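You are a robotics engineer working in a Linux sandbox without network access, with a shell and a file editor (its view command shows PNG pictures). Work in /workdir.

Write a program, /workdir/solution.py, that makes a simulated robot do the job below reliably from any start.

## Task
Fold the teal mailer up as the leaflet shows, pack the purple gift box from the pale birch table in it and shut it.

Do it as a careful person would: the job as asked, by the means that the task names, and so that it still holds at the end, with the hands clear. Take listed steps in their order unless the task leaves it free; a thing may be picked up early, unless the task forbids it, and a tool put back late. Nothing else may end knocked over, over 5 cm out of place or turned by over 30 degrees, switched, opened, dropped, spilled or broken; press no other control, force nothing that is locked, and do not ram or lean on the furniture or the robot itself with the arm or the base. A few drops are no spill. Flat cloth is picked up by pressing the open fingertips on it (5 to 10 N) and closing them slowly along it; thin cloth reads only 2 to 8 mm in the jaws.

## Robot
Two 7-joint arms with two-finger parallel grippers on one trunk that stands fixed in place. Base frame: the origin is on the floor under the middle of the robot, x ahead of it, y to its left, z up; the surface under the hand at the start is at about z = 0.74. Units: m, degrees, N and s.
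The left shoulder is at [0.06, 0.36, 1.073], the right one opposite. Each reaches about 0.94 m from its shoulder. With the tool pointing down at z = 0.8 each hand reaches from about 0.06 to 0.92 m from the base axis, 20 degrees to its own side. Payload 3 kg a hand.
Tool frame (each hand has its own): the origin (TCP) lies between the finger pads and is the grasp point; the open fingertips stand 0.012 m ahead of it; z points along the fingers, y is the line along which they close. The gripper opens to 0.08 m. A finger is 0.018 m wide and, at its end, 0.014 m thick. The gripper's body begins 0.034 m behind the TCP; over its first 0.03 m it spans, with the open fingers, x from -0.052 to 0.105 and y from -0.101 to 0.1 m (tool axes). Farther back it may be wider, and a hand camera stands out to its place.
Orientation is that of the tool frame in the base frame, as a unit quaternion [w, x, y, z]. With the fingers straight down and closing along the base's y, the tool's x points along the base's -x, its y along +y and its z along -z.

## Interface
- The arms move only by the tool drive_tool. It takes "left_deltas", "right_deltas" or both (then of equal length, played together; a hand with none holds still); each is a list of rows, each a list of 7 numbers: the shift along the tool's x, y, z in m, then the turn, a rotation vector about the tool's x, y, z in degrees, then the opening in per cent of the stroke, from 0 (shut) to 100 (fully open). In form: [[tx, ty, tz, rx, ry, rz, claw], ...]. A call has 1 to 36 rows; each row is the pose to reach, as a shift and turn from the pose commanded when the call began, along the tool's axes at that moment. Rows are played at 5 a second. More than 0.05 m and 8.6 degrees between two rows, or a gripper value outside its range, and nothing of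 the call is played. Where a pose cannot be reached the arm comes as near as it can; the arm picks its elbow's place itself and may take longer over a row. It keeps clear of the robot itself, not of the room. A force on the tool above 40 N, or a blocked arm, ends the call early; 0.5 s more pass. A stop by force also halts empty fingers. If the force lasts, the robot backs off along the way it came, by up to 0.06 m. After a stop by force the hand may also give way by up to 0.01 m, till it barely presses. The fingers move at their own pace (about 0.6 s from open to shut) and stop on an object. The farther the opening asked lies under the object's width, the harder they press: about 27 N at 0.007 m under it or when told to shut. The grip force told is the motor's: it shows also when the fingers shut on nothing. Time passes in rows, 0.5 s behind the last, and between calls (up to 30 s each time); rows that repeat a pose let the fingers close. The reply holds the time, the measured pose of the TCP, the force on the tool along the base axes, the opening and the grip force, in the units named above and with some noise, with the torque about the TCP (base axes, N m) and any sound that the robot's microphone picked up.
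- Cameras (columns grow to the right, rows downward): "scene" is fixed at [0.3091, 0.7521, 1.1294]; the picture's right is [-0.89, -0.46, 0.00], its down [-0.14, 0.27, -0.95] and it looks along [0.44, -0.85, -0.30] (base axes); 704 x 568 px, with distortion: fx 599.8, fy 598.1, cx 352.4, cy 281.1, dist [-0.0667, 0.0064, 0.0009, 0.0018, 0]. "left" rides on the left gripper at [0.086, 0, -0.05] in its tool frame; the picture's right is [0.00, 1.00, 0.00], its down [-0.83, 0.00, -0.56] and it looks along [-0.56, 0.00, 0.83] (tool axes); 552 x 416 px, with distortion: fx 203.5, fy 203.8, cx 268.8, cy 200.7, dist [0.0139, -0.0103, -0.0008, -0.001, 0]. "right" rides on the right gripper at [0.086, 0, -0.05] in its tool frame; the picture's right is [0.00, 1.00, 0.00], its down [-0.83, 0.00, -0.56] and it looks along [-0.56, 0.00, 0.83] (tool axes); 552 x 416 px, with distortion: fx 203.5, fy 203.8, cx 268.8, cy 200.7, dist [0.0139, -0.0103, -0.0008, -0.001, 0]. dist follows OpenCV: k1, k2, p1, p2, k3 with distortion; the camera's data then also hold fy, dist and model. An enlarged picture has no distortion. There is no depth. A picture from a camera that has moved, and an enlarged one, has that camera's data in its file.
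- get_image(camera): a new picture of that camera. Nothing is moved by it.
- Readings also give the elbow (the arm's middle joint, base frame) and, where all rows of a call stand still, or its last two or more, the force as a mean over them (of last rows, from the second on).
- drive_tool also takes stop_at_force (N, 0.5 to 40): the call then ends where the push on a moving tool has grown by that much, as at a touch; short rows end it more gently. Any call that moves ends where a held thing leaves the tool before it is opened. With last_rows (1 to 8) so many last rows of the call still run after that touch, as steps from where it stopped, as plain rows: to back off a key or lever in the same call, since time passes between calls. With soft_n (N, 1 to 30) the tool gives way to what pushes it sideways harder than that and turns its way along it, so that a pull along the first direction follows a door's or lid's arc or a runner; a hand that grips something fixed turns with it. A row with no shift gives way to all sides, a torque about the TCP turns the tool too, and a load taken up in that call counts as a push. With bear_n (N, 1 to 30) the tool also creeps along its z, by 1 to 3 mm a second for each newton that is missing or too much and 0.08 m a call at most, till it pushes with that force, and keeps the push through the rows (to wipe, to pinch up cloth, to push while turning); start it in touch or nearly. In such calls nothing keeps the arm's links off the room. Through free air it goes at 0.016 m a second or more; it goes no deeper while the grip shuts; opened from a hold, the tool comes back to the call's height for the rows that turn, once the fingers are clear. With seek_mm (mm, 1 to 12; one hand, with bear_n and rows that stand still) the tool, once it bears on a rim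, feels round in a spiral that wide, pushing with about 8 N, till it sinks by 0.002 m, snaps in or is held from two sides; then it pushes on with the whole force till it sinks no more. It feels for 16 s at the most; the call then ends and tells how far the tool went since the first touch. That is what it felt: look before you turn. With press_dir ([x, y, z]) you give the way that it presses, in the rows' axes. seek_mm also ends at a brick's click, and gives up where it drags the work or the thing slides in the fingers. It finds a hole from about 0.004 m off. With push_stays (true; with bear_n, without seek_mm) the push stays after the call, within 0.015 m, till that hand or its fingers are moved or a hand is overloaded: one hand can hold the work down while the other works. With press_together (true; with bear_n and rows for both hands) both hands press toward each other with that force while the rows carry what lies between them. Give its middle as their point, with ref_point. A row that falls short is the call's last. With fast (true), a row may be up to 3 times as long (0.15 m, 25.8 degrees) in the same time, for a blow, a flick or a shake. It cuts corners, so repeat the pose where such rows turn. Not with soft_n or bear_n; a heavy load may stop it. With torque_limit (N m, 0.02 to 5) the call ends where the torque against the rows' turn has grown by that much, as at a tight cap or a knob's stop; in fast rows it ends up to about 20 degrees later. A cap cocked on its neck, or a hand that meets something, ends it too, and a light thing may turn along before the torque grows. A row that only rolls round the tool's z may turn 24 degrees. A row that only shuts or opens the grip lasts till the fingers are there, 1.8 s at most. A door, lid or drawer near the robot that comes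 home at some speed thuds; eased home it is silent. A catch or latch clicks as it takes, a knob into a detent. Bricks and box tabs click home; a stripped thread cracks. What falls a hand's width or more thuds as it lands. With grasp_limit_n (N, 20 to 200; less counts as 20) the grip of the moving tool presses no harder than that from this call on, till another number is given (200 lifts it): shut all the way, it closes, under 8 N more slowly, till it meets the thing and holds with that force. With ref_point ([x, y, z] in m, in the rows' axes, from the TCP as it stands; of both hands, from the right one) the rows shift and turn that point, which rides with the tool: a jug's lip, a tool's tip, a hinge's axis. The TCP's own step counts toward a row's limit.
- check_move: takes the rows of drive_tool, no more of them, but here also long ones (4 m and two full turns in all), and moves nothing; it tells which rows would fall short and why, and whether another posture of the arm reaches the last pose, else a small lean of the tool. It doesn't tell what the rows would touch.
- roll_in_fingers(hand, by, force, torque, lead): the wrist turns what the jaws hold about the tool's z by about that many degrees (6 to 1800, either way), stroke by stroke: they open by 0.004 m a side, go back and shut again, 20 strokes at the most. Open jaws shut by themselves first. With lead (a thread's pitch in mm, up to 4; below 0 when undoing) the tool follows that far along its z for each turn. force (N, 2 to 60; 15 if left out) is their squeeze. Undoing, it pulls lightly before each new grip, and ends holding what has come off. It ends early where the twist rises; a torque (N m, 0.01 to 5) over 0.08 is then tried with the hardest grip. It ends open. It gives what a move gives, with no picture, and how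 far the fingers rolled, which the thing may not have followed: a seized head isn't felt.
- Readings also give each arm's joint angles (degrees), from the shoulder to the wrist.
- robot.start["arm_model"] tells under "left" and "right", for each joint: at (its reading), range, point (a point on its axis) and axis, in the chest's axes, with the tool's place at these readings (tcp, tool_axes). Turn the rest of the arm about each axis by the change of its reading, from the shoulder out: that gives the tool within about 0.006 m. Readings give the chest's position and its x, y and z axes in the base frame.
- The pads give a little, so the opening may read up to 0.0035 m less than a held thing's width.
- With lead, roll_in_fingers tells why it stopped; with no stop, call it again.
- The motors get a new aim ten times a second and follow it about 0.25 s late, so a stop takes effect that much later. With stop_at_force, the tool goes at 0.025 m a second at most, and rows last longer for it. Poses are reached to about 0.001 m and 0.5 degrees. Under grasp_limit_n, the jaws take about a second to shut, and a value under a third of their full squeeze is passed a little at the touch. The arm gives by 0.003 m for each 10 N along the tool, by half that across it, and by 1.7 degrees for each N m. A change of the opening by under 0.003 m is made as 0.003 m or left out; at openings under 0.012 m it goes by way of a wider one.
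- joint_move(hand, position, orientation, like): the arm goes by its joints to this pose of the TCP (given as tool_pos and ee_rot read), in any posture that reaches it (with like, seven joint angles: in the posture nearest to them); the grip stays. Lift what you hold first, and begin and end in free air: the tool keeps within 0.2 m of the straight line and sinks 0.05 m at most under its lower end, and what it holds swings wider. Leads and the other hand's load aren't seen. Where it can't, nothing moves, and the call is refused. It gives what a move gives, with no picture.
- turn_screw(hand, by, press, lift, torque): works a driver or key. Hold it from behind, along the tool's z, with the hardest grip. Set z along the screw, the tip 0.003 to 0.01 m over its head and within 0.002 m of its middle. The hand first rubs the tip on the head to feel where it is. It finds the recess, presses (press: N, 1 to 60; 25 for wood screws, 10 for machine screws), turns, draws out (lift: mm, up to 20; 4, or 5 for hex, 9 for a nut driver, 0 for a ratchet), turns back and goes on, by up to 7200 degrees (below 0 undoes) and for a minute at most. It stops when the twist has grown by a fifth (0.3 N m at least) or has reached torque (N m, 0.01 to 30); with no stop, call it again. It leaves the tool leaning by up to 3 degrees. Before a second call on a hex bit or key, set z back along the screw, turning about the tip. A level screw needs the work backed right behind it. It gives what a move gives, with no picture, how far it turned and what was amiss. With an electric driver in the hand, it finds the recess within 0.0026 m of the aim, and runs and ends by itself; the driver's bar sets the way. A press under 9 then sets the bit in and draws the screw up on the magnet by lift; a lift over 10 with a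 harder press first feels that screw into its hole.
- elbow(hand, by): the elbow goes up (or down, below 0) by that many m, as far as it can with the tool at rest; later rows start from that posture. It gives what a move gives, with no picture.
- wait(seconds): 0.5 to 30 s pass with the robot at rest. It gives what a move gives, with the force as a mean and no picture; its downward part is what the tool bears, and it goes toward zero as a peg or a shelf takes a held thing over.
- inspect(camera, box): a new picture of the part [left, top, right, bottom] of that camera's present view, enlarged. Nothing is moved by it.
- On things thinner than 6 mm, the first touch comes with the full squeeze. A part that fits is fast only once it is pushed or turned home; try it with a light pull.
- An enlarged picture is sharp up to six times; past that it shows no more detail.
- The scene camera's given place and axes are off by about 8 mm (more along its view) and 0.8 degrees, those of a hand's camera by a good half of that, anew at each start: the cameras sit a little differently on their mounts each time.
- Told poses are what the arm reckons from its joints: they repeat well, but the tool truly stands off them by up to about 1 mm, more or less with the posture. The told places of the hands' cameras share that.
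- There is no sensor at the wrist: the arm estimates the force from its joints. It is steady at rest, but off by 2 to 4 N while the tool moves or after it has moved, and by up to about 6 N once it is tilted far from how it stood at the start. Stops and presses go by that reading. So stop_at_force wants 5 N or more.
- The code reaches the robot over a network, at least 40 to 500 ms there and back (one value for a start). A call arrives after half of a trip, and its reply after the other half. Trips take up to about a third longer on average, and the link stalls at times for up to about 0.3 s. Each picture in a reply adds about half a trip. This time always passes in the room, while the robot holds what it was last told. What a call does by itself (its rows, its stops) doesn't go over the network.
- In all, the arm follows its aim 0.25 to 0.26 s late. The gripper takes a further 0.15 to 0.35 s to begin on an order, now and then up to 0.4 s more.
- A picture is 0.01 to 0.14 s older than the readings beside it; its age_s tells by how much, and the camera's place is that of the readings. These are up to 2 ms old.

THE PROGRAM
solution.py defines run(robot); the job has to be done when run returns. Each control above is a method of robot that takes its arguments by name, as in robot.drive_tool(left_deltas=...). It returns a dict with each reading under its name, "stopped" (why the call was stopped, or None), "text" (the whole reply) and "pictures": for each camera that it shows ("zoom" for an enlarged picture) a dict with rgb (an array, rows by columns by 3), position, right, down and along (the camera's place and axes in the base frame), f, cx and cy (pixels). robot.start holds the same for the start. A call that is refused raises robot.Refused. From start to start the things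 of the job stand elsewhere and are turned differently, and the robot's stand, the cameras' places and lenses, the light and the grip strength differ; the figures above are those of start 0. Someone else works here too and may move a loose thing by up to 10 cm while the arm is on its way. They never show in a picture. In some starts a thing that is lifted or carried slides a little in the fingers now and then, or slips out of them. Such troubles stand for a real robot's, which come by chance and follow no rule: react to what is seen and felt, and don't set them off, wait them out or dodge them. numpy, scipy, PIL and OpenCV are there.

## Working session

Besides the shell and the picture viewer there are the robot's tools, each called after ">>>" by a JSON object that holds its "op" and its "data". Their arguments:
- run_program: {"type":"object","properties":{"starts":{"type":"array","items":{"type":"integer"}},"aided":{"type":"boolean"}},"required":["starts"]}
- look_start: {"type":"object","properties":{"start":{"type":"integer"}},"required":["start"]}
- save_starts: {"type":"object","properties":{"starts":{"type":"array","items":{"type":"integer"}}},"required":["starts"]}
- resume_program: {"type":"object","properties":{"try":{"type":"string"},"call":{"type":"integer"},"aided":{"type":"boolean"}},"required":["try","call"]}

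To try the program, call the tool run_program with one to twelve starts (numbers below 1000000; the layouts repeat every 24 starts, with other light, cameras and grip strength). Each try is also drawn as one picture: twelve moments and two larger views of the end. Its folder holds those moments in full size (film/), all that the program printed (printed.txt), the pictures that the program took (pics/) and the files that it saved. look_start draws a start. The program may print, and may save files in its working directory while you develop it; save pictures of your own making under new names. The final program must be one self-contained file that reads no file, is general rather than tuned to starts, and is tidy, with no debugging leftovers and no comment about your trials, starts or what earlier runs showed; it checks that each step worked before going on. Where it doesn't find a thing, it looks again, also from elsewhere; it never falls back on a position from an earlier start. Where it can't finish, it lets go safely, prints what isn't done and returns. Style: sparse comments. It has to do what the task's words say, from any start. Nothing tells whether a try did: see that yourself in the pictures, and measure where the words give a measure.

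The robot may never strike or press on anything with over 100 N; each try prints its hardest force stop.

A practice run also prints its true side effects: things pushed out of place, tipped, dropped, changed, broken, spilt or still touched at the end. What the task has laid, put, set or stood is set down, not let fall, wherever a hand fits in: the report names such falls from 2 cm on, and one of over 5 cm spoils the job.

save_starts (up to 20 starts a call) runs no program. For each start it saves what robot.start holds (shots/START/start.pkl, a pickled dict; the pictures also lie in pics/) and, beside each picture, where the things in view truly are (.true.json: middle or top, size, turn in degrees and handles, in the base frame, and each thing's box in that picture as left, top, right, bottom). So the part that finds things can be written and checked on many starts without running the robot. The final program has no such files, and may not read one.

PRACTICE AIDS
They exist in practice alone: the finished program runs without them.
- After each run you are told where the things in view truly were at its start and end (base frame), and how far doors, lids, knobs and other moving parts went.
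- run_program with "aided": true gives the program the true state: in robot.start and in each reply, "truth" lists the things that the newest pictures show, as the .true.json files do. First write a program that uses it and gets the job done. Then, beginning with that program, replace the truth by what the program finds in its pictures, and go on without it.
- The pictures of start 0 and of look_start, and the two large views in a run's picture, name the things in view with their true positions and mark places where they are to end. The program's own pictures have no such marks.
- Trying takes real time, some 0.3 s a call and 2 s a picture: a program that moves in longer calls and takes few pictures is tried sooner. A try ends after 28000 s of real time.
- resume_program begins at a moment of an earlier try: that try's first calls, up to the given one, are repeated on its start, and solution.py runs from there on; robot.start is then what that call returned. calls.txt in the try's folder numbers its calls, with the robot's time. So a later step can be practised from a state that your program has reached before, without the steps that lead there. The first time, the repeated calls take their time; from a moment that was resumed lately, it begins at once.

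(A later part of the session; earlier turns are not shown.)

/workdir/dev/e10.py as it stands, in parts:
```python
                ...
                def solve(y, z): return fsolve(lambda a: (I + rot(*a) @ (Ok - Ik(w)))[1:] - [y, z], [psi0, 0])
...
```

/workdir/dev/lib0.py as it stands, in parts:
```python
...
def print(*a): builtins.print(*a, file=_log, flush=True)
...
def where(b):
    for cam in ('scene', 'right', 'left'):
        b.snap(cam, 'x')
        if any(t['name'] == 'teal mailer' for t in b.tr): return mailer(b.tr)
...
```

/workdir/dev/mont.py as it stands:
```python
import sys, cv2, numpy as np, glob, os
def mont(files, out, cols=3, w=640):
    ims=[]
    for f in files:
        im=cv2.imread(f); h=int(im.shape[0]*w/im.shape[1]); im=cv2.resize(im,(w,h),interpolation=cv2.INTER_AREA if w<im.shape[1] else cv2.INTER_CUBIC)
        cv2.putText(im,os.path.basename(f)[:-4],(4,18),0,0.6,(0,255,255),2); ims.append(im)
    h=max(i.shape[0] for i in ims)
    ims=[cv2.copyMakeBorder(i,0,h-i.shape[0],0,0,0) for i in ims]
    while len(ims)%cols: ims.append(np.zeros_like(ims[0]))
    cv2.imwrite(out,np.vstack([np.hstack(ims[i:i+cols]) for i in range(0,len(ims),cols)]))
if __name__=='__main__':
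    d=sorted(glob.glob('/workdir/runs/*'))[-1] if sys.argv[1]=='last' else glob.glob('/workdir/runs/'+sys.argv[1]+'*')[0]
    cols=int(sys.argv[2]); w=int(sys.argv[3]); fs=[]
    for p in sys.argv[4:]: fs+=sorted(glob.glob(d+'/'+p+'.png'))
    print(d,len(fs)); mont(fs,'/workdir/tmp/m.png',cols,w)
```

>>> {"op": "resume_program", "data": {"try": "054_start0", "call": 448, "aided": true}}

```text
start 0: the program ran to its end; ended at 647 s after 72 calls; force stops 0; side effects: none; picture: runs/055_start0/film.png
truly, at the start (base frame, m): teal mailer middle [0.604, 0.042, 0.741], turned -89.0 degrees; gift box middle [0.67, -0.192, 0.75], turned -89.0 degrees; teal mailer inside top [0.608, 0.042, 0.742], turned -89.0 degrees; gift box middle [0.69, -0.28, 0.75], turned 3.0 degrees; teal mailer left inner wall middle [0.602, 0.198, 0.741], turned to 0.0 degrees (shut 90.0, open 0.0); teal mailer left wall top middle [0.602, 0.174, 0.741], turned to 0.0 degrees (shut 90.0, open 0.0); teal mailer right inner wall middle [0.605, -0.114, 0.741], turned to 0.0 degrees (shut 90.0, open 0.0); teal mailer left outer wall middle [0.603, 0.15, 0.741], turned to -0.0 degrees (shut 90.0, open 0.0); teal mailer right wall top middle [0.605, -0.091, 0.741], turned to 0.0 degrees (shut 90.0, open 0.0); teal mailer left back ear middle [0.674, 0.147, 0.741], turned to 0.0 degrees (shut 90.0, open 0.0); teal mailer left front ear middle [0.531, 0.146, 0.741], turned to -0.0 degrees (shut 90.0, open 0.0); teal mailer right outer wall middle [0.605, -0.066, 0.741], turned to -0.0 degrees (shut 90.0, open 0.0); gift box middle [0.69, 0.4, 0.75], turned 5.0 degrees; teal mailer right front ear middle [0.533, -0.064, 0.741], turned to -0.0 degrees (shut 90.0, open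 0.0); teal mailer right back ear middle [0.676, -0.063, 0.741], turned to 0.0 degrees (shut 90.0, open 0.0); teal mailer left lid wing middle [0.75, 0.136, 0.741], turned to 0.0 degrees (shut 90.0, open 0.0)
truly, at the end (base frame, m): teal mailer middle [0.556, 0.049, 0.741], turned -90.0 degrees; teal mailer inside top [0.56, 0.05, 0.742], turned -90.0 degrees; teal mailer left wall top middle [0.555, 0.133, 0.785], turned to 87.4 degrees (shut 90.0, open 0.0); teal mailer left outer wall middle [0.555, 0.136, 0.763], turned to 89.4 degrees (shut 90.0, open 0.0); teal mailer left front ear middle [0.525, 0.133, 0.762], turned to 89.4 degrees (shut 90.0, open 0.0); teal mailer left inner wall middle [0.555, 0.13, 0.764], turned to 91.6 degrees (shut 90.0, open 0.0); teal mailer left lid wing middle [0.553, 0.123, 0.768], turned to 103.3 degrees (shut 90.0, open 0.0); gift box middle [0.69, -0.28, 0.75], turned 3.0 degrees; teal mailer lid middle [0.556, 0.049, 0.783], turned to 91.0 degrees (shut 90.0, open 0.0); gift box middle [0.69, 0.4, 0.75], turned 5.0 degrees; teal mailer right wall top middle [0.556, -0.034, 0.785], turned to 89.7 degrees (shut 90.0, open 0.0); teal mailer front wall middle [0.504, 0.049, 0.763], turned to 89.3 degrees (shut 90.0, open 0.0); teal mailer tuck flap middle [0.506, 0.049, 0.762], turned to 88.5 degrees (shut 90.0, open 0.0); teal mailer back wall middle [0.606, 0.05, 0.763], turned to 91.3 degrees (shut 90.0, open 0.0); teal mailer right outer wall middle [0.556, -0.037, 0.763], turned to 89.4 degrees (shut 90.0, open 0.0); teal mailer right inner wall middle [0.556, -0.031, 0.764], turned to 89.4 degrees (shut 90.0, open 0.0)
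truly, parts that move: teal mailer left inner wall turns from 90 (shut) to 0 (open) degrees: 0 at the start, 0 to 91.7 on the way, 91.6 at the end; teal mailer left wall top turns from 90 (shut) to 0 (open) degrees: 0 at the start, 0 to 87.4 on the way, 87.4 at the end; teal mailer right inner wall turns from 90 (shut) to 0 (open) degrees: 0 at the start, 0 to 89.4 on the way, 89.4 at the end; teal mailer left outer wall turns from 90 (shut) to 0 (open) degrees: -0 at the start, -0 to 90.5 on the way, 89.4 at the end; teal mailer right wall top turns from 90 (shut) to 0 (open) degrees: 0 at the start, 0 to 89.7 on the way, 89.7 at the end; teal mailer left back ear turns from 90 (shut) to 0 (open) degrees: 0 at the start, 0 to 90 on the way, 90 at the end; teal mailer left front ear turns from 90 (shut) to 0 (open) degrees: -0 at the start, -0 to 90 on the way, 89.4 at the end; teal mailer right outer wall turns from 90 (shut) to 0 (open) degrees: -0 at the start, -0 to 89.4 on the way, 89.4 at the end
held [-1.9  2.2 11.4]
held 0.0548 [-0.4  0.7  0.2] [-1.9  2.2 11.4] llw=103 l=-35 rlw=96 tf=70 ([0.559, 0.054, 0.741], -87.0, 0) False
at 0.0747 [0.5 0.1 0.7] [-0.7  1.9  9.5] llw=103 l=-35 rlw=96 tf=74 ([0.559, 0.054, 0.741], -87.0, 0) False
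0 0.0751 [1.9 0.3 0.3] [-0.7  2.   9. ] llw=103 l=-2 rlw=96 tf=74 ([0.559, 0.054, 0.741], -87.0, 0) False
30 0.0751 [ 2.2 -1.5  1.7] [-0.4  2.2  8.3] llw=103 l=26 rlw=95 tf=74 ([0.559, 0.054, 0.741], -87.0, 0) False
60 0.0747 [ 1.4 -0.6  1.7] [-1.   2.2  8.1] llw=103 l=56 rlw=95 tf=74 ([0.559, 0.054, 0.741], -88.0, 0) False
near 0.05 [-1.  -1.   1.3] [-0.7  1.5  6.3] llw=103 l=53 rlw=95 tf=81 ([0.553, 0.051, 0.741], -92.0, 0) False
tucked 0.0337 [ 0.7 -0.7  2. ] [0.2 2.8 5.4] llw=103 l=60 rlw=95 tf=110 ([0.56, 0.052, 0.741], -87.0, 0) False
in 0.0318 [0.2 0.1 2.8] [-0.2  3.1  5.1] llw=103 l=70 rlw=95 tf=111 ([0.56, 0.052, 0.741], -87.0, 0) False
open 0.0603 [ 2.  -0.2  0.7] [-0.2  2.4  3.3] llw=103 l=76 rlw=95 tf=100 ([0.556, 0.05, 0.741], -90.0, 0) False
85 0.0603 [ 0.9 -0.4  2.6] [-0.2  2.5  3.2] llw=103 l=82 rlw=95 tf=97 ([0.556, 0.05, 0.741], -90.0, 0) False
88 0.0603 [-0.1  0.3  2.6] [-0.4  2.6  3.2] llw=103 l=86 rlw=95 tf=95 ([0.556, 0.05, 0.741], -90.0, 0) False
90 0.0603 [0.8 0.3 2.8] [0.  2.5 2.8] llw=103 l=88 rlw=95 tf=92 ([0.556, 0.05, 0.741], -90.0, 0) False
92 0.0603 [1.1 0.5 2. ] [-0.1  2.7  3.1] l=91 rlw=95 tf=89 ([0.556, 0.05, 0.741], -90.0, 0) False
94 0.0599 [ 0.6 -1.2  4.7] [0.  2.6 2.9] l=91 rlw=95 tf=88 ([0.556, 0.05, 0.741], -90.0, 0) False
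bw=91 fw=89 lfe=89 liw=92 llw=103 low=89 lwt=87 l=91 rfe=89 riw=89 row=89 rwt=90 tf=88 ([0.556, 0.049, 0.741], -90.0, 0)
```

```bash
cd /workdir && python3 dev/mont.py 055 3 560 'c0' 'c1' 'c2'; grep -n ">" runs/055_start0/log.txt | cut -c1-200 | head; ls runs/003_start0/z*.png >/dev/null
```

```text
/workdir/runs/055_start0 3
20:   -> [-83.7, 49.2, 98.3, 137.0, -54.9, 66.1, 48.6] [0.1671, 0.581, 1.2889] [0.5197, 0.2801, 0.9705] 645.2
```

View /workdir/tmp/m.png

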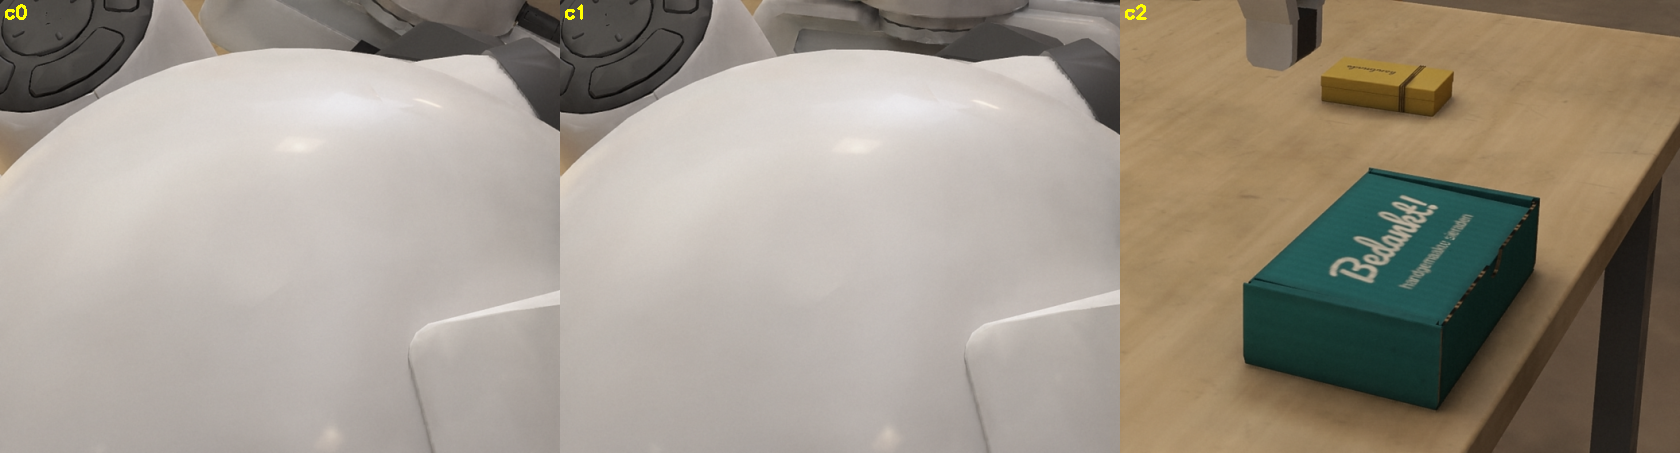

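```bash
cd /workdir; for f in e19 e20 e23 e25; do echo "--$f"; cat dev/$f.py; done; echo; cut -c1-200 runs/029_start0/printed.txt; echo; cut -c1-220 runs/032_start6/printed.txt | tail -12; python3 - <<'E'
import pickle,json
s=pickle.load(open('shots/0/start.pkl','rb')); print(s.keys()); p=s['pictures']['left']; print({k:(v if k!='rgb' else v.shape) for k,v in p.items()})
for i in range(24):
    s=pickle.load(open(f'shots/{i}/start.pkl','rb')); t=json.load(open(f'shots/{i}/pics/000_scene.true.json')); L=t if isinstance(t,list) else t['things']
    m=[x for x in L if x['name']=='teal mailer']
    print(i, m and (m[0]['centre'],m[0]['yaw']), [round(v,2) for v in s['left_tool_pos']], [round(v,2) for v in s['right_tool_pos']], [round(v,2) for v in s['pictures']['scene']['position']], s['chest position'] if 'chest position' in s else '')
E
```

```text
--e19
def main(robot):
    b = Bot(robot); xe = 0.48
    c, M = where(b); park(b)
    carry(b, c, M, (0.56, 0.06), -90, via=(0.60, 0.03))
    park(b, ['left']); c, M = where(b)
    for sx in (1, -1):
        a, p = hold_flap(b, c, M, -sx); b.go(HAND[-sx], *a); b.go(HAND[-sx], *p, v=0.002)
        for sy in (-1, 1): fold_ear(b, c, M, sx, sy, 86 if sy < 0 else 82)
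        b.go(HAND[-sx], (b.cmd[HAND[-sx]][0] + Z * 0.06,))
        say(*allang(b))
    park(b); c, M = where(b); carry(b, c, M, (xe + 0.05, 0.06), -115); park(b); say(*allang(b))
    look(b, 'c1', c + Z * 0.04, 130); c, M = where(b); say('MARK', b.last['time_s'])
    a, p = hold_flap(b, c, M, -1); b.go('left', *a); b.go('left', *p, v=0.002)
    fold_side(b, c, M, 1)
    b.go('right', (None, None, 40), *[(None,)] * 4, (b.cmd['right'][0] + Z * 0.06,)); park(b); say(*allang(b)); look(b, 's3', c + Z * 0.04, 100)
--e20
def main(robot):
    b = Bot(robot); xe = table_edge(robot)
    b.both([(np.array([0.6, 0.25, 0.9]), RH['left'], 0)], [(np.array([0.6, -0.15, 0.9]), RH['right'], 0)])
    elbows(b)
    place(b, (xe + 0.025, 0.08), 0)
    b.both([(np.array([0.55, 0.3, 0.9]),)], [(np.array([0.55, -0.15, 0.9]),)])
    elbows(b)
    c, M = where(b); fold_front(b, c, M, (145, 155, 162))
    c, M = where(b); fold_back(b, c, M); say(b.last['left_elbow'], b.last['right_elbow'])
--e23
def main(robot):
    b = Bot(robot); c, M = where(b); rest(b)
    hold_base(b, c, M, -1); say(*allang(b))
    raise_side(b, c, M, 1)
    hold_ears(b, c, M, -1); say('MARK', b.last['time_s']); look(b, 's0', c + Z * 0.04, 110)
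    roll_side(b, c, M, 1)
    b.go('right', (None, None, 40), *[(None,)] * 4, (b.cmd['right'][0] + Z * 0.06,)); park(b); say(*allang(b)); look(b, 's3', c + Z * 0.04, 100)
--e25
def main(robot):
    b = Bot(robot); c, M = where(b)
    carry(b, c, M, (0.515, 0.06), -82); rest(b); c, M = where(b); say(*allang(b))
    hold_base(b, c, M, 1); raise_side(b, c, M, -1); hold_wall(b, c, M, 1); roll_side(b, c, M, -1); rest(b); say(*allang(b)); look(b, 's3', c + Z * 0.04, 100)

pinch 0.0019
 top bw=76 fw=82 lfe=-8 rfe=154
 top bw=74 fw=81 lfe=-8 rbe=151 rfe=81
fw=81 lfe=-8 rbe=79 rfe=74 ([0.559, 0.061, 0.741], -90.0, 0)
 top bw=74 fw=80 lbe=2 lfe=155 rbe=79 rfe=74
 top bw=74 fw=79 lbe=151 lfe=82 rbe=79 rfe=74
fw=79 lbe=79 lfe=71 rbe=79 rfe=74 ([0.559, 0.061, 0.741], -90.0, 0)
pinch 0.0019
fw=84 lbe=79 lfe=71 rbe=79 ([0.528, 0.061, 0.741], -115.0, 0)
MARK 219.8
 30 [ 0.5 -2.4 -0.8] bw=71 fw=84 lbe=79 lfe=71 low=2 rbe=79 rfe=74 riw=11 row=16 rwt=12 ([0.529, 0.061, 0.743], -115.0, 2)
 90 [-0.9 -2.  -0.1] fw=79 lbe=79 lfe=71 low=1 rbe=86 rfe=88 riw=7 row=82 rwt=8 ([0.529, 0.061, 0.743], -115.0, 1)
 r74 [ 0.9 -0.8  2.3] bw=71 fw=78 lbe=79 lfe=71 rbe=101 rfe=97 riw=13 row=92 rwt=54 ([0.529, 0.061, 0.741], -115.0, 0)
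 r140 [-4.2 -1.9 31. ] bw=71 fw=76 lbe=79 lfe=71 rbe=93 rfe=95 riw=112 row=92 rwt=19 ([0.529, 0.061, 0.741], -115.0, 0)
 shut 0.0159 [ 3.7  5.1 17.8] bw=73 fw=78 lbe=79 lfe=71 rbe=90 rfe=90 riw=119 row=90 rwt=40 ([0.529, 0.06, 0.741], -115.0, 0)
fw=78 lbe=79 lfe=71 rbe=79 riw=68 rwt=28 ([0.514, 0.068, 0.741], -115.0, 0)

  place [0.588 0.181] 0.0
  place [0.527 0.107] -1.0
  place [0.503 0.077] 0.0
elbows [0.193, 0.6147, 1.227] [0.2798, -0.5532, 1.218]
145 [ 0.3 -3.2  4. ] fw=142 lfe=-8 rfe=-8 -> fw=75
155 [ 0.  -6.2 10.1] fw=150 lfe=-27 rfe=-27 -> fw=82 lfe=-10 rfe=-10
162 [-2.2 -7.5 11.9] fw=156 lfe=-51 rfe=-51 -> fw=88 lfe=-27 rfe=-27
150 [-4.  12.8 14.3] [ 2.5 -1.6 12.1] bw=141 fw=88 lbe=-6 lfe=-27 l=-53 rbe=-6 rfe=-27
156 [-4.9 12.9 18.6] [ 2.9 -2.1 12. ] bw=147 fw=88 lbe=-21 lfe=-27 l=-62 rbe=-21 rfe=-27
162 [-5.1 13.2 23.4] [ 1.8 -3.3 12.2] bw=156 fw=88 lbe=-48 lfe=-27 l=-74 rbe=-48 rfe=-27
bw=83 fw=88 lfe=-27 l=-32 rfe=-27 tf=1 ([0.504, 0.077, 0.741], 0.0, 0)
[0.067, 0.6311, 1.255] [0.2988, -0.5549, 1.179]
dict_keys(['stopped', 'text', 'time_s', 'left_tool_pos', 'left_ee_rot', 'left_wrist_force', 'left_moment', 'left_width', 'left_finger_force', 'left_joint angles', 'left_elbow', 'right_tool_pos', 'right_ee_rot', 'right_wrist_force', 'right_moment', 'right_width', 'right_finger_force', 'right_joint angles', 'right_elbow', 'chest position', 'chest axes', 'pictures', 'arm_model'])
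{'position': array([0.5169, 0.256 , 1.0582]), 'right': array([-2.e-04,  1.e+00, -8.e-04]), 'down': array([8.273e-01, 6.000e-04, 5.618e-01]), 'along': array([ 5.618e-01, -5.000e-04, -8.273e-01]), 'f': 203.5, 'cx': 268.8, 'cy': 200.7, 'fy': 203.8, 'dist': array([ 0.0139, -0.0103, -0.0008, -0.001 ,  0.    ]), 'model': 'radial', 'age_s': 0.044, 'rgb': (416, 552, 3)}
0 ([0.604, 0.042, 0.741], -89.0) [0.6, 0.26, 1.01] [0.59, -0.23, 1.0] [np.float64(0.31), np.float64(0.75), np.float64(1.13)] [-0.0, -0.0001, 1.0731]
1 ([0.751, 0.249, 0.741], 45.0) [0.46, 0.41, 1.03] [0.64, -0.18, 1.02] [np.float64(0.49), np.float64(1.3), np.float64(1.25)] [-0.0001, -0.0, 1.0731]
2 ([0.643, 0.185, 0.741], -90.0) [0.61, 0.31, 1.03] [0.48, -0.07, 1.03] [np.float64(0.13), np.float64(0.72), np.float64(1.06)] [0.0, 0.0001, 1.0732]
3 ([0.704, 0.171, 0.741], 41.0) [0.51, 0.37, 1.05] [0.66, -0.15, 1.01] [np.float64(0.26), np.float64(-0.56), np.float64(1.07)] [0.0001, -0.0, 1.073]
4 ([0.682, 0.096, 0.741], -35.0) [0.63, 0.3, 1.05] [0.63, -0.17, 0.99] [np.float64(0.27), np.float64(0.76), np.float64(1.04)] [-0.0001, -0.0, 1.073]
5 ([0.633, 0.043, 0.741], -97.0) [0.65, 0.23, 1.03] [0.51, -0.26, 1.03] [np.float64(0.28), np.float64(0.64), np.float64(1.15)] [-0.0001, 0.0, 1.073]
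6 ([0.649, 0.255, 0.741], 0.0) [0.44, 0.42, 1.04] [0.64, -0.04, 1.03] [np.float64(0.43), np.float64(-0.67), np.float64(1.05)] [-0.0, -0.0001, 1.0727]
7 ([0.675, 0.104, 0.741], -57.0) [0.45, 0.25, 1.0] [0.5, -0.25, 1.05] [np.float64(0.2), np.float64(0.67), np.float64(1.26)] [0.0001, -0.0, 1.073]
8 ([0.774, 0.164, 0.741], 63.0) [0.53, 0.33, 1.08] [0.65, -0.25, 1.07] [np.float64(0.27), np.float64(-0.56), np.float64(1.23)] [0.0, 0.0002, 1.0729]
9 ([0.706, 0.19, 0.741], 34.0) [0.43, 0.3, 0.99] [0.55, -0.17, 0.98] [np.float64(0.31), np.float64(0.85), np.float64(1.06)] [0.0, 0.0001, 1.073]
10 ([0.663, 0.238, 0.741], -52.0) [0.45, 0.35, 1.06] [0.66, -0.12, 1.06] [np.float64(0.66), np.float64(0.99), np.float64(1.05)] [0.0001, 0.0, 1.073]
11 ([0.676, -0.016, 0.741], 173.0) [0.57, 0.21, 1.07] [0.45, -0.29, 0.97] [np.float64(0.26), np.float64(-0.81), np.float64(1.04)] [-0.0001, -0.0001, 1.0731]
12 ([0.652, 0.009, 0.741], -89.0) [0.64, 0.26, 1.01] [0.59, -0.29, 1.07] [np.float64(0.41), np.float64(0.78), np.float64(1.12)] [0.0002, 0.0001, 1.0731]
13 ([0.673, -0.001, 0.741], -23.0) [0.55, 0.22, 1.02] [0.5, -0.21, 0.99] [np.float64(0.65), np.float64(0.74), np.float64(1.2)] [-0.0, 0.0001, 1.0731]
14 ([0.682, 0.134, 0.741], 4.0) [0.59, 0.33, 0.99] [0.57, -0.21, 1.02] [np.float64(0.29), np.float64(0.79), np.float64(1.07)] [-0.0002, -0.0001, 1.0732]
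15 ([0.675, 0.209, 0.741], -24.0) [0.48, 0.3, 1.07] [0.65, -0.11, 0.99] [np.float64(0.12), np.float64(0.73), np.float64(1.15)] [-0.0, 0.0, 1.073]
16 ([0.648, 0.067, 0.741], -47.0) [0.56, 0.19, 1.08] [0.62, -0.23, 1.06] [np.float64(0.45), np.float64(0.77), np.float64(1.16)] [-0.0002, -0.0001, 1.0731]
17 ([0.65, 0.157, 0.741], -63.0) [0.57, 0.32, 1.02] [0.6, -0.16, 1.02] [np.float64(0.29), np.float64(-0.99), np.float64(1.12)] [0.0001, 0.0, 1.0729]
18 ([0.673, 0.277, 0.741], -119.0) [0.45, 0.41, 1.06] [0.51, -0.11, 0.98] [np.float64(0.56), np.float64(0.95), np.float64(1.11)] [0.0, -0.0001, 1.0729]
19 ([0.615, 0.209, 0.741], -94.0) [0.49, 0.36, 1.02] [0.55, -0.1, 0.99] [np.float64(0.36), np.float64(1.21), np.float64(1.24)] [-0.0, -0.0001, 1.0732]
20 ([0.676, 0.162, 0.741], -62.0) [0.6, 0.32, 1.0] [0.61, -0.13, 1.03] [np.float64(0.31), np.float64(0.87), np.float64(1.11)] [-0.0001, -0.0001, 1.073]
21 ([0.624, 0.11, 0.741], 129.0) [0.48, 0.24, 1.02] [0.5, -0.12, 0.98] [np.float64(0.26), np.float64(-1.0), np.float64(1.24)] [-0.0001, 0.0, 1.0731]
22 ([0.719, 0.241, 0.741], -174.0) [0.6, 0.35, 1.03] [0.66, -0.14, 0.98] [np.float64(0.61), np.float64(1.21), np.float64(1.23)] [-0.0001, 0.0001, 1.0731]
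23 ([0.681, 0.177, 0.741], 11.0) [0.44, 0.33, 1.07] [0.56, -0.19, 1.01] [np.float64(0.56), np.float64(0.9), np.float64(1.04)] [-0.0001, -0.0001, 1.0731]
```

```bash
cd /workdir && python3 - <<'E'
import cv2,numpy as np
ims=[np.hstack([cv2.imread(f'shots/{i}/pics/000_left.png'),cv2.imread(f'shots/{i}/pics/000_right.png'),cv2.resize(cv2.imread(f'shots/{i}/pics/000_scene.png'),(516,416))]) for i in (8,20,11)]
cv2.imwrite('tmp/m.png',np.vstack(ims))
E
```

```text
(no output)
```

View /workdir/tmp/m.png

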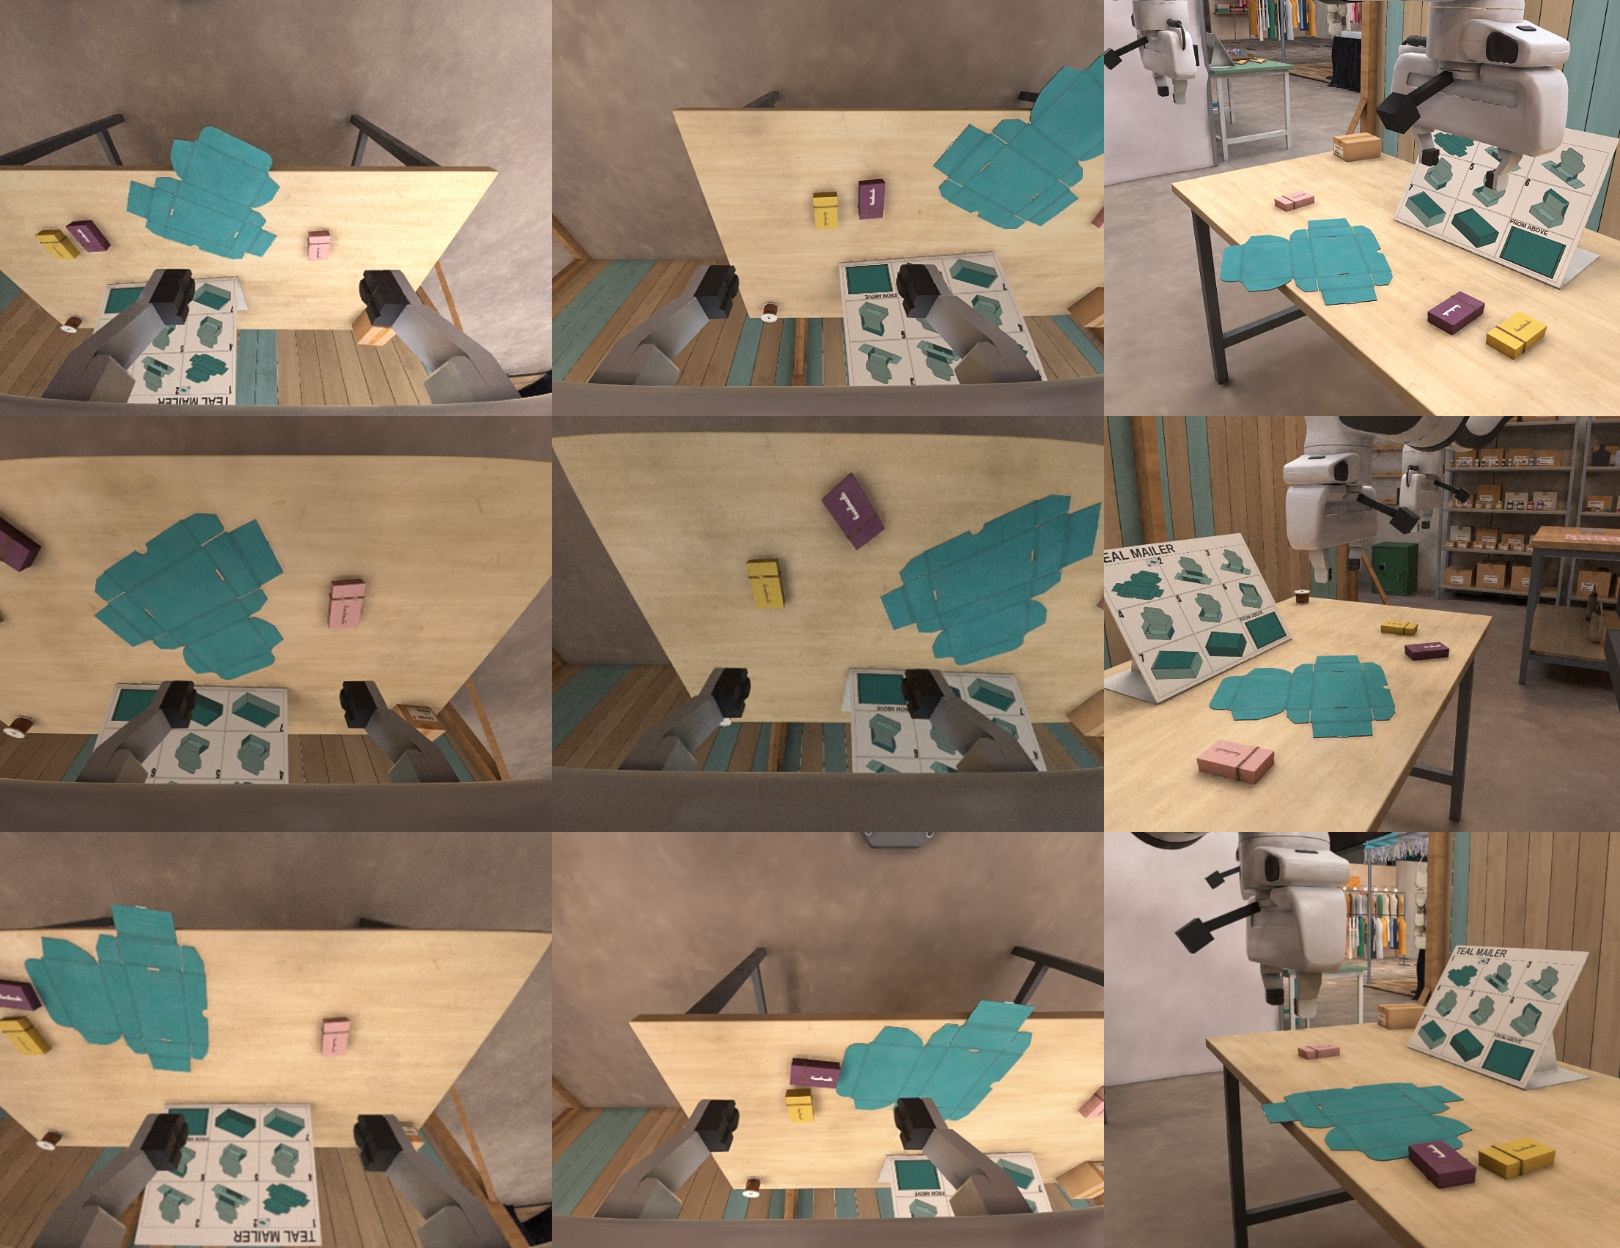

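```bash
mkdir -p /workdir/src && cd /workdir/src && cat > a_motion.py <<'E'
"""Fold the teal mailer, pack the purple gift box in it and shut the lid.

The mailer's frame has its origin under the middle of the base, y towards the lid and z up.
A pose is (TCP position, tool axes, opening). Lengths are in metres, angles in degrees.
"""
import cv2
import numpy as np
from scipy.spatial.transform import Rotation

TABLE = 0.74
X, Y, Z = np.eye(3)
HANDS = {-1: "left", 1: "right"}
TIP, HALF_FINGER, FINGER = 0.012, 0.009, 0.0135
INNER_TIP = np.array([-HALF_FINGER, 0, TIP])
OUTER_TIP = np.array([HALF_FINGER, 0, TIP])
HEEL = np.array([-0.052, 0, -0.046])
ELBOW_OUT = [-83, 51, 98, 137, -57, 68, 50]
TRAVEL_Z = TABLE + 0.24
SET_TIME = 7


class Setback(Exception):
    """A move did not go as planned; the step may be tried again."""


class Unfinished(Exception):
    """The job cannot be completed."""


def sin(angle):
    return np.sin(np.radians(angle))


def cos(angle):
    return np.cos(np.radians(angle))


def wrap(angle, period=360):
    return (angle + period / 2) % period - period / 2


def norm(vector):
    return float(np.linalg.norm(vector))


def vec(*parts):
    return np.array(parts, float)


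def turn(vector):
    return Rotation.from_rotvec(np.radians(vector)).as_matrix()


def swing(first, second, angle):
    return first * cos(angle) + second * sin(angle)


def axes(fingers, camera_side):
    z = fingers / norm(fingers)
    x = camera_side - z * (camera_side @ z)
    x = x / norm(x)
    return np.column_stack([x, np.cross(z, x), z])


def leaning(side, angle):
    """Fingers down, with the wrist and the camera tipped towards the given side."""
    side = side / norm(side)
    return axes(-swing(Z, side, angle), side)


def touching(point, tool, part, opening=0.0):
    """The pose that puts a part of the hand at a point."""
    return point - tool @ part, tool, opening


def shifted(pose, by, opening=None):
    return pose[0] + by, pose[1], pose[2] if opening is None else opening


class Frame:
    def __init__(self, x, y, yaw):
        self.origin, self.yaw, self.axes = vec(x, y, TABLE), yaw, turn(Z * yaw)

    def point(self, local):
        return self.origin + local @ self.axes.T

    def local(self, point):
        return (point - self.origin) @ self.axes

    def pose(self, local):
        return self.point(local[0]), self.axes @ local[1], local[2]

    def child(self, x, y, yaw):
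        return Frame(*self.point(vec(x, y, 0))[:2], self.yaw + yaw)


class Arms:
    def __init__(self, robot):
        self.robot, self.reply = robot, robot.start
        self.aim = {hand: self.measured(hand) for hand in HANDS.values()}
        self.posture = {}

    def measured(self, hand):
        w, x, y, z = self.reply[hand + "_ee_rot"]
        return vec(*self.reply[hand + "_tool_pos"]), Rotation.from_quat([x, y, z, w]).as_matrix(), self.opening(hand)

    def opening(self, hand):
        return self.reply[hand + "_width"]

    def force(self, hand):
        return vec(*self.reply[hand + "_wrist_force"])

    def _rows(self, hand, way, step, twist):
        rows, (start, tool, _) = [], self.aim[hand]
        for end, end_tool, opening in way:
            spin = np.degrees(Rotation.from_matrix(tool.T @ end_tool).as_rotvec())
            count = max(1, int(np.ceil(max(norm(end - start) / step, norm(spin) / twist) - 1e-6)))
            rows += [(start + (end - start) * t, tool @ turn(spin * t), opening) for t in np.arange(1, count + 1) / count]
            start, tool = end, end_tool
        return rows

    def _deltas(self, hand, rows):
        start, tool, _ = self.aim[hand]
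        return [[*(tool.T @ (p - start)).tolist(), *np.degrees(Rotation.from_matrix(tool.T @ r).as_rotvec()).tolist(),
                 float(np.clip(opening / 0.0008, 0, 100))] for p, r, opening in rows]

    def move(self, ways, step=0.04, twist=8.0, **options):
        """Take each hand through its poses; tells whether a click was heard."""
        rows = {hand: self._rows(hand, way, step, twist) for hand, way in ways.items()}
        count, clicked = max(map(len, rows.values())), False
        for first in range(0, count, 36):
            part = {hand: (r + r[-1:] * (count - len(r)))[first:first + 36] for hand, r in rows.items()}
            self.reply = self.robot.drive_tool(**{hand + "_deltas": self._deltas(hand, r) for hand, r in part.items()}, **options)
            clicked |= "click" in self.reply["text"]
            if self.reply["stopped"] or "out of reach" in self.reply["text"]:
                self.aim = {hand: self.measured(hand) for hand in self.aim}
                raise Setback(self.reply["stopped"] or "out of reach")
            self.aim.update({hand: r[-1] for hand, r in part.items()})
        return clicked

    def go(self, hand, *way, **options):
        return self.move({hand: way}, **options)

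    def over_to(self, hand, pose):
        """The way to a pose by the travelling height, with a short stop at its end."""
        here = self.aim[hand]
        above = [shifted(p, Z * max(0, TRAVEL_Z - p[0][2])) for p in (here, pose)]
        return [*above, above[1], pose, pose]

    def grip(self, hand, opening, **options):
        self.go(hand, *[shifted(self.aim[hand], 0, opening)] * 6, **options)

    def pause(self, seconds):
        self.reply = self.robot.wait(seconds=seconds)

    def settle(self, hand, pose):
        """Reach a pose with the elbow out, so that the arms keep clear of each other."""
        x, y, z, w = Rotation.from_matrix(pose[1]).as_quat()
        self.reply = self.robot.joint_move(hand=hand, position=pose[0].tolist(), orientation=[w, x, y, z], like=ELBOW_OUT)
        self.aim[hand] = pose[0], pose[1], self.aim[hand][2]
        self.posture[hand] = vec(*self.reply[hand + "_joint angles"])

    def retire(self, poses):
        self.move({hand: self.over_to(hand, pose)[:3] + [pose] for hand, pose in poses.items()})
        for hand, pose in poses.items():
            if hand not in self.posture or np.abs(self.reply[hand + "_joint angles"] - self.posture[hand]).max() > 15:
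                self.settle(hand, pose)


E
cat > b_vision.py <<'E'
# The blank: each panel has its parent, a point and the direction of its crease, and its flat outline.
BASE_X, BASE_Y, WALL, CARD = 0.0857, 0.051, 0.0441, 0.002
LID_HINGE = vec(0, 0.0516, 0.0445)
LID_LENGTH, LID_X, WING, TUCK = 0.0995, 0.078, 0.035, 0.038
GIFT = vec(0.089, 0.051, 0.021)


def mirrored(half):
    return half + [(-x, y) for x, y in half[::-1] if x]


def strip(start, end, start_width, end_width):
    return [(start, -start_width), (end, -end_width), (end, end_width), (start, start_width)]


def blank_panels():
    ear = [(0.0835, 0.0945), (0.1055, 0.093), (0.131, 0.078), (0.131, 0.0577), (0.1267, 0.0537), (0.0835, 0.0537)]
    wing = [(0.078, 0.0965), (0.087, 0.1), (0.095, 0.107), (0.102, 0.117), (0.113, 0.138), (0.113, 0.177), (0.078, 0.189)]
    notch = [(0.011 * cos(a), -0.096 + 0.011 * sin(a)) for a in (0, 45, 90)]
    corner = [(0.0488 + 0.024 * cos(a), 0.208 + 0.024 * sin(a)) for a in (0, 22.5, 45, 67.5, 90)]
    panels = {
        "base": (None, (0, 0), X, strip(-BASE_X, BASE_X, BASE_Y, BASE_Y)),
        "front": ("base", (0, -BASE_Y), -X, mirrored([(0.0845, -BASE_Y), (0.0845, -0.096)] + notch)),
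        "back": ("base", (0, BASE_Y), X, mirrored([(0.0845, BASE_Y), (0.0845, 0.0945)])),
        "lid": ("back", (0, 0.0945), X, mirrored([(LID_X, 0.0945), (LID_X, 0.194)])),
        "tuck": ("lid", (0, 0.194), X, mirrored([(0.0728, 0.194)] + corner)),
    }
    for side, name in HANDS.items():
        for part, parent, crease, outline in (
            ("front ear", "front", 0.0835, [(x, -y) for x, y in ear]),
            ("back ear", "back", 0.0835, ear),
            ("wing", "lid", LID_X, wing),
            ("outer", "base", BASE_X, strip(BASE_X, 0.1298, 0.052, 0.052)),
            ("top", name + " outer", 0.1298, strip(0.1298, 0.1345, 0.05, 0.049)),
            ("inner", name + " top", 0.1345, strip(0.1345, 0.1776, 0.049, 0.046)),
        ):
            panels[f"{name} {part}"] = parent, (side * crease, 0), -side * Y, [(side * x, y) for x, y in outline]
    return {name: (parent, vec(*point, CARD / 2), axis, np.c_[outline, np.full(len(outline), CARD / 2)])
            for name, (parent, point, axis, outline) in panels.items()}


PANELS = blank_panels()
CREASES = [name for name in PANELS if name != "base"]
PLACE = ["x", "y", "yaw"]
MOUNT = {hand: [f"{hand} camera {i}" for i in range(6)] for hand in HANDS.values()}


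def frame_of(state):
    return Frame(*(state[key] for key in PLACE))


def rodrigues(vector):
    return cv2.Rodrigues(np.radians(vector))[0]


def mailer_faces(state):
    """Each panel's outline and its half thickness, as a vector along its normal."""
    frame = frame_of(state)
    placed, faces = {None: (frame.axes, frame.origin)}, []
    for name, (parent, point, axis, outline) in PANELS.items():
        spin, shift = placed[parent]
        fold = rodrigues(axis * state.get(name, 0.0))
        spin, shift = placed[name] = spin @ fold, shift + spin @ (point - fold @ point)
        faces.append((outline @ spin.T + shift, spin[:, 2] * CARD / 2))
    return faces


def gift_faces(state):
    foot = vec((-1, -1, 0), (1, -1, 0), (1, 1, 0), (-1, 1, 0)) * GIFT / 2
    low = frame_of(state).point(foot) + Z * state.get("lift", 0.0)
    high = low + Z * GIFT[2]
    return [(high, 0 * Z)] + [(np.array([low[i - 1], low[i], high[i], high[i - 1]]), 0 * Z) for i in range(4)]


def tealness(rgb):
    red, green, blue = np.moveaxis(rgb, -1, 0)
    return (0.5 * (green + blue) - red) / (0.5 * (green + blue) + red + 16) - 0.06


def purpleness(rgb):
    red, green, blue = np.moveaxis(rgb, -1, 0)
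    return (np.minimum(red, blue) - green) / (np.minimum(red, blue) + green + 16) - 0.03


def sample(image, pixels):
    pixels = np.float32(pixels)
    return cv2.remap(image, pixels[..., 0], pixels[..., 1], cv2.INTER_LINEAR, borderValue=[np.nan] * 3)


class View:
    """A hand camera's picture. A state may hold corrections to the camera's mount, in the tool's axes."""

    def __init__(self, picture, hand, tool):
        self.rgb = cv2.GaussianBlur(np.float32(picture["rgb"]), (0, 0), 0.7)
        self.hand, self.tool = hand, tool
        self.centre = vec(*picture["position"])
        self.axes = vec(picture["right"], picture["down"], picture["along"])
        self.focal = vec(picture["f"], picture.get("fy", picture["f"]))
        self.middle = vec(picture["cx"], picture["cy"])
        self.lens = picture.get("dist", np.zeros(5))
        self.size = vec(*self.rgb.shape[1::-1])

    def camera(self, state):
        error = vec(*(state.get(key, 0.0) for key in MOUNT[self.hand]))
        return self.centre + self.tool @ error[:3], self.axes @ rodrigues(self.tool @ error[3:]).T

    def project(self, points, state):
        centre, looking = self.camera(state)
        seen = (points - centre) @ looking.T
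        x, y = np.moveaxis(np.clip(seen[..., :2] / np.maximum(seen[..., 2:], 1e-3), -1.7, 1.7), -1, 0)
        k1, k2, p1, p2, k3 = self.lens
        r2 = np.minimum(x * x + y * y, 3)
        radial = 1 + r2 * (k1 + r2 * (k2 + r2 * k3))
        bent = np.stack([x * radial + 2 * p1 * x * y + p2 * (r2 + 2 * x * x),
                         y * radial + 2 * p2 * x * y + p1 * (r2 + 2 * y * y)], -1)
        return bent * self.focal + self.middle

    def outlines(self, faces, state):
        """The faces' corners on the side that the camera sees."""
        return [corners + half * np.sign(half @ (self.centre - corners[0])) for corners, half in faces]

    def paint(self, faces, state, scale=1.0):
        canvas = np.zeros(np.int32(self.size[::-1] * scale), np.uint8)
        outlines = self.outlines(faces, state)
        pixels = np.int32(((self.project(np.vstack(outlines), state) + 0.5) * scale - 0.5) * 16)
        for polygon in np.split(pixels, np.cumsum([len(o) for o in outlines[:-1]])):
            cv2.fillPoly(canvas, [polygon], 1, shift=4)
        return canvas


class Tracker:
    """Fits the outline of a thing to the pixels of its colour in some views."""

    COARSE = 0.25

    def __init__(self, faces, colour, views):
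        self.faces, self.views = faces, views
        self.scores = [np.float32(colour(view.rgb)) for view in views]
        self.masks = [cv2.resize(np.float32(score > 0), tuple(np.int32(view.size * self.COARSE)), interpolation=cv2.INTER_AREA)
                      for score, view in zip(self.scores, views)]

    def overlap(self, state):
        faces = self.faces(state)
        painted = [view.paint(faces, state, self.COARSE) for view in self.views]
        return sum(float((canvas * (2 * mask - 1)).sum()) for canvas, mask in zip(painted, self.masks))

    def search(self, state, steps):
        """Climb towards the best overlap, one value at a time, with shrinking steps."""
        best = self.overlap(state)
        for scale in (1, 1, 0.5, 0.25):
            for key, step in steps.items():
                for trial in [{**state, key: state[key] + step * scale * n} for n in (-1, 1, -2, 2)]:
                    score = self.overlap(trial)
                    if score > best + 1:
                        best, state = score, trial
        return state

    def _edges(self, view, score, state, reach):
        """Points on the outline, with the way out of it and how far that way the colour ends."""
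        faces = self.faces(state)
        outlines = view.outlines(faces, state)
        corners = np.vstack(outlines)
        pixels = view.project(corners, state)
        first, mixes, normals = 0, [], []
        for outline in outlines:
            index = first + np.arange(len(outline))
            first += len(outline)
            sense = np.sign(cv2.contourArea(np.float32(pixels[index]), True))
            for a, b in zip(index, np.roll(index, -1)):
                along = pixels[b] - pixels[a]
                count = int(norm(corners[b] - corners[a]) / 0.004) if norm(along) > 5 else 0
                for t in (np.arange(count) + 0.5) / max(count, 1):
                    mixes.append((a, b, t))
                    normals.append(sense * vec(along[1], -along[0]) / norm(along))
        (a, b, t), normals = np.array(mixes).T, np.array(normals)
        blend = np.zeros((len(t), len(corners)))
        blend[np.arange(len(t)), np.int32(a)], blend[np.arange(len(t)), np.int32(b)] = 1 - t, t
        points = blend @ corners
        pixels = view.project(points, state)
        metre = view.focal[0] / np.maximum((points - view.centre) @ view.axes[2], 0.02)

        def across(image, offsets):
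            return sample(image, pixels[:, None] + normals[:, None] * (offsets * metre[:, None])[..., None])

        canvas = np.float32(view.paint(faces, state))
        rim = (across(canvas, vec(0.0025, 0.004, 0.006)) < 0.5).all(1) & (across(canvas, vec(-0.002, -0.004)) > 0.5).all(1)
        offsets = np.linspace(-reach, reach, 41)
        values = across(score, offsets)
        inside, outside = values[:, :-1], values[:, 1:]
        with np.errstate(invalid="ignore", divide="ignore"):
            ends = np.where((inside > 0) & (outside <= 0), offsets[:-1] + inside / (inside - outside) * reach / 20, np.inf)
        gaps = ends[np.arange(len(ends)), np.abs(ends).argmin(1)]
        found = rim & np.isfinite(gaps)
        targets = pixels[found] + normals[found] * (gaps * metre)[found, None]
        return blend[found], normals[found] / metre[found, None], targets, gaps[rim]

    def refine(self, state, spreads):
        """Least squares on the outline; the spreads tell which values may change, and by about how much."""
        keys, spread = list(spreads), vec(*spreads.values())
        change = np.zeros(len(keys))

        def changed(by):
            return {**state, **{key: state.get(key, 0.0) + value for key, value in zip(keys, by * spread)}}

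        for reach in (0.012, 0.008, 0.005, 0.003, 0.003):
            edges = [self._edges(view, score, changed(change), reach) for view, score in zip(self.views, self.scores)]

            def misses(by):
                trial = changed(by)
                faces = self.faces(trial)
                return np.concatenate([
                    ((view.project(blend @ np.vstack(view.outlines(faces, trial)), trial) - targets) * normals).sum(1)
                    for view, (blend, normals, targets, _) in zip(self.views, edges)]) / 0.002

            miss = misses(change)
            slope = np.column_stack([(misses(change + 0.01 * unit) - miss) / 0.01 for unit in np.eye(len(keys))])
            step = np.zeros(len(keys))
            for _ in range(5):
                weight = 1 / (1 + ((miss + slope @ step) * 0.002 / (reach / 4)) ** 2)
                step = -np.linalg.solve(slope.T * weight @ slope + np.eye(len(keys)), slope.T * weight @ miss + change)
            change = change + step
        return changed(change)

    def agreement(self, state):
        """The share of the outline that lies on a colour edge."""
        gaps = np.concatenate([self._edges(view, score, state, 0.003)[3] for view, score in zip(self.views, self.scores)])
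        return float((np.abs(gaps) < 0.002).mean()) if len(gaps) > 20 else 0.0


class Plan:
    """The table as seen from straight above, put together from some views."""

    CELL = 0.002
    XS, YS = np.arange(0.3, 1.05, CELL), np.arange(-0.65, 0.75, CELL)

    def __init__(self, views, state, height=0.0):
        self.points = np.stack([*np.meshgrid(self.XS, self.YS, indexing="ij"), np.full((len(self.XS), len(self.YS)), TABLE + height)], -1)
        self.layers = np.array([sample(view.rgb, view.project(self.points, state)) for view in views])

    def share(self, test):
        """In which part of the views that show a place it passes a test."""
        with np.errstate(invalid="ignore"):
            return test(self.layers).sum(0) / np.maximum(np.isfinite(self.layers[..., 0]).sum(0), 1)

    def patches(self, mask, smallest):
        """The points of each connected patch, largest first."""
        count, labels, stats, _ = cv2.connectedComponentsWithStats(cv2.morphologyEx(np.uint8(mask), cv2.MORPH_CLOSE, np.ones((5, 5))))
        areas = stats[:, cv2.CC_STAT_AREA] * self.CELL ** 2
        return [self.points[labels == i] for i in sorted(range(1, count), key=lambda i: -areas[i]) if areas[i] > smallest]

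    def near_edge(self, behind):
        """A frame on the table's near edge, with x pointing onto the table."""
        red, green, blue = np.moveaxis(self.layers, -1, 0)
        birch = np.where(tealness(self.layers) < -0.04, 1.3 * green - blue, np.nan)
        columns = np.abs(self.YS - 0.05) < 0.35
        rise = (birch[:, 4:] - birch[:, :-4])[:, self.XS[2:-2] < behind][:, :, columns]
        rise = np.float32(np.nan_to_num(np.clip(rise, 0, 80)).mean(0))
        best = []
        for slope in np.arange(-0.15, 0.151, 0.005):
            rows = np.arange(len(rise))[:, None] + slope * self.YS[columns] / self.CELL
            score = np.nan_to_num(sample(rise, np.stack(np.broadcast_arrays(np.arange(rise.shape[1]), rows), -1))).mean(1)
            top = np.flatnonzero(score > 0.6 * score.max())
            top = top[np.abs(top - score.argmax()) < 4]
            best.append((score.max(), np.average(self.XS[2:][top], weights=score[top] + 1e-9), slope))
        strength, x, slope = max(best)
        return Frame(x, 0, -np.degrees(np.arctan(slope))) if strength > 10 else None

    def room(self, edge):
        """A function that tells how far a point is from other things and from the table's far and side edges."""
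        depth = edge.local(self.points)
        tint = self.layers / (self.layers.sum(-1, keepdims=True) + 1)
        near = (np.abs(depth[..., 0] - 0.1) < 0.08) & (np.abs(depth[..., 1]) < 0.3)
        birch = np.array([np.nanmedian(layer[near & (tealness(rgb) < -0.04)], 0) for layer, rgb in zip(tint, self.layers)])
        bare = self.share(lambda _: np.linalg.norm(tint - birch[:, None, None], axis=-1) < 0.028) > 0
        loose = self.share(lambda rgb: np.maximum(tealness(rgb), purpleness(rgb)) > 0) > 0
        clear = bare | (cv2.dilate(np.uint8(loose), np.ones((7, 7))) > 0) | (depth[..., 0] < 0.02)
        clear = cv2.morphologyEx(np.uint8(clear), cv2.MORPH_CLOSE, np.ones((7, 7)))
        distance = cv2.distanceTransform(clear, cv2.DIST_L2, 5) * self.CELL
        return lambda point: distance[np.abs(self.XS - point[0]).argmin(), np.abs(self.YS - point[1]).argmin()]


E
```

```text
(no output)
```

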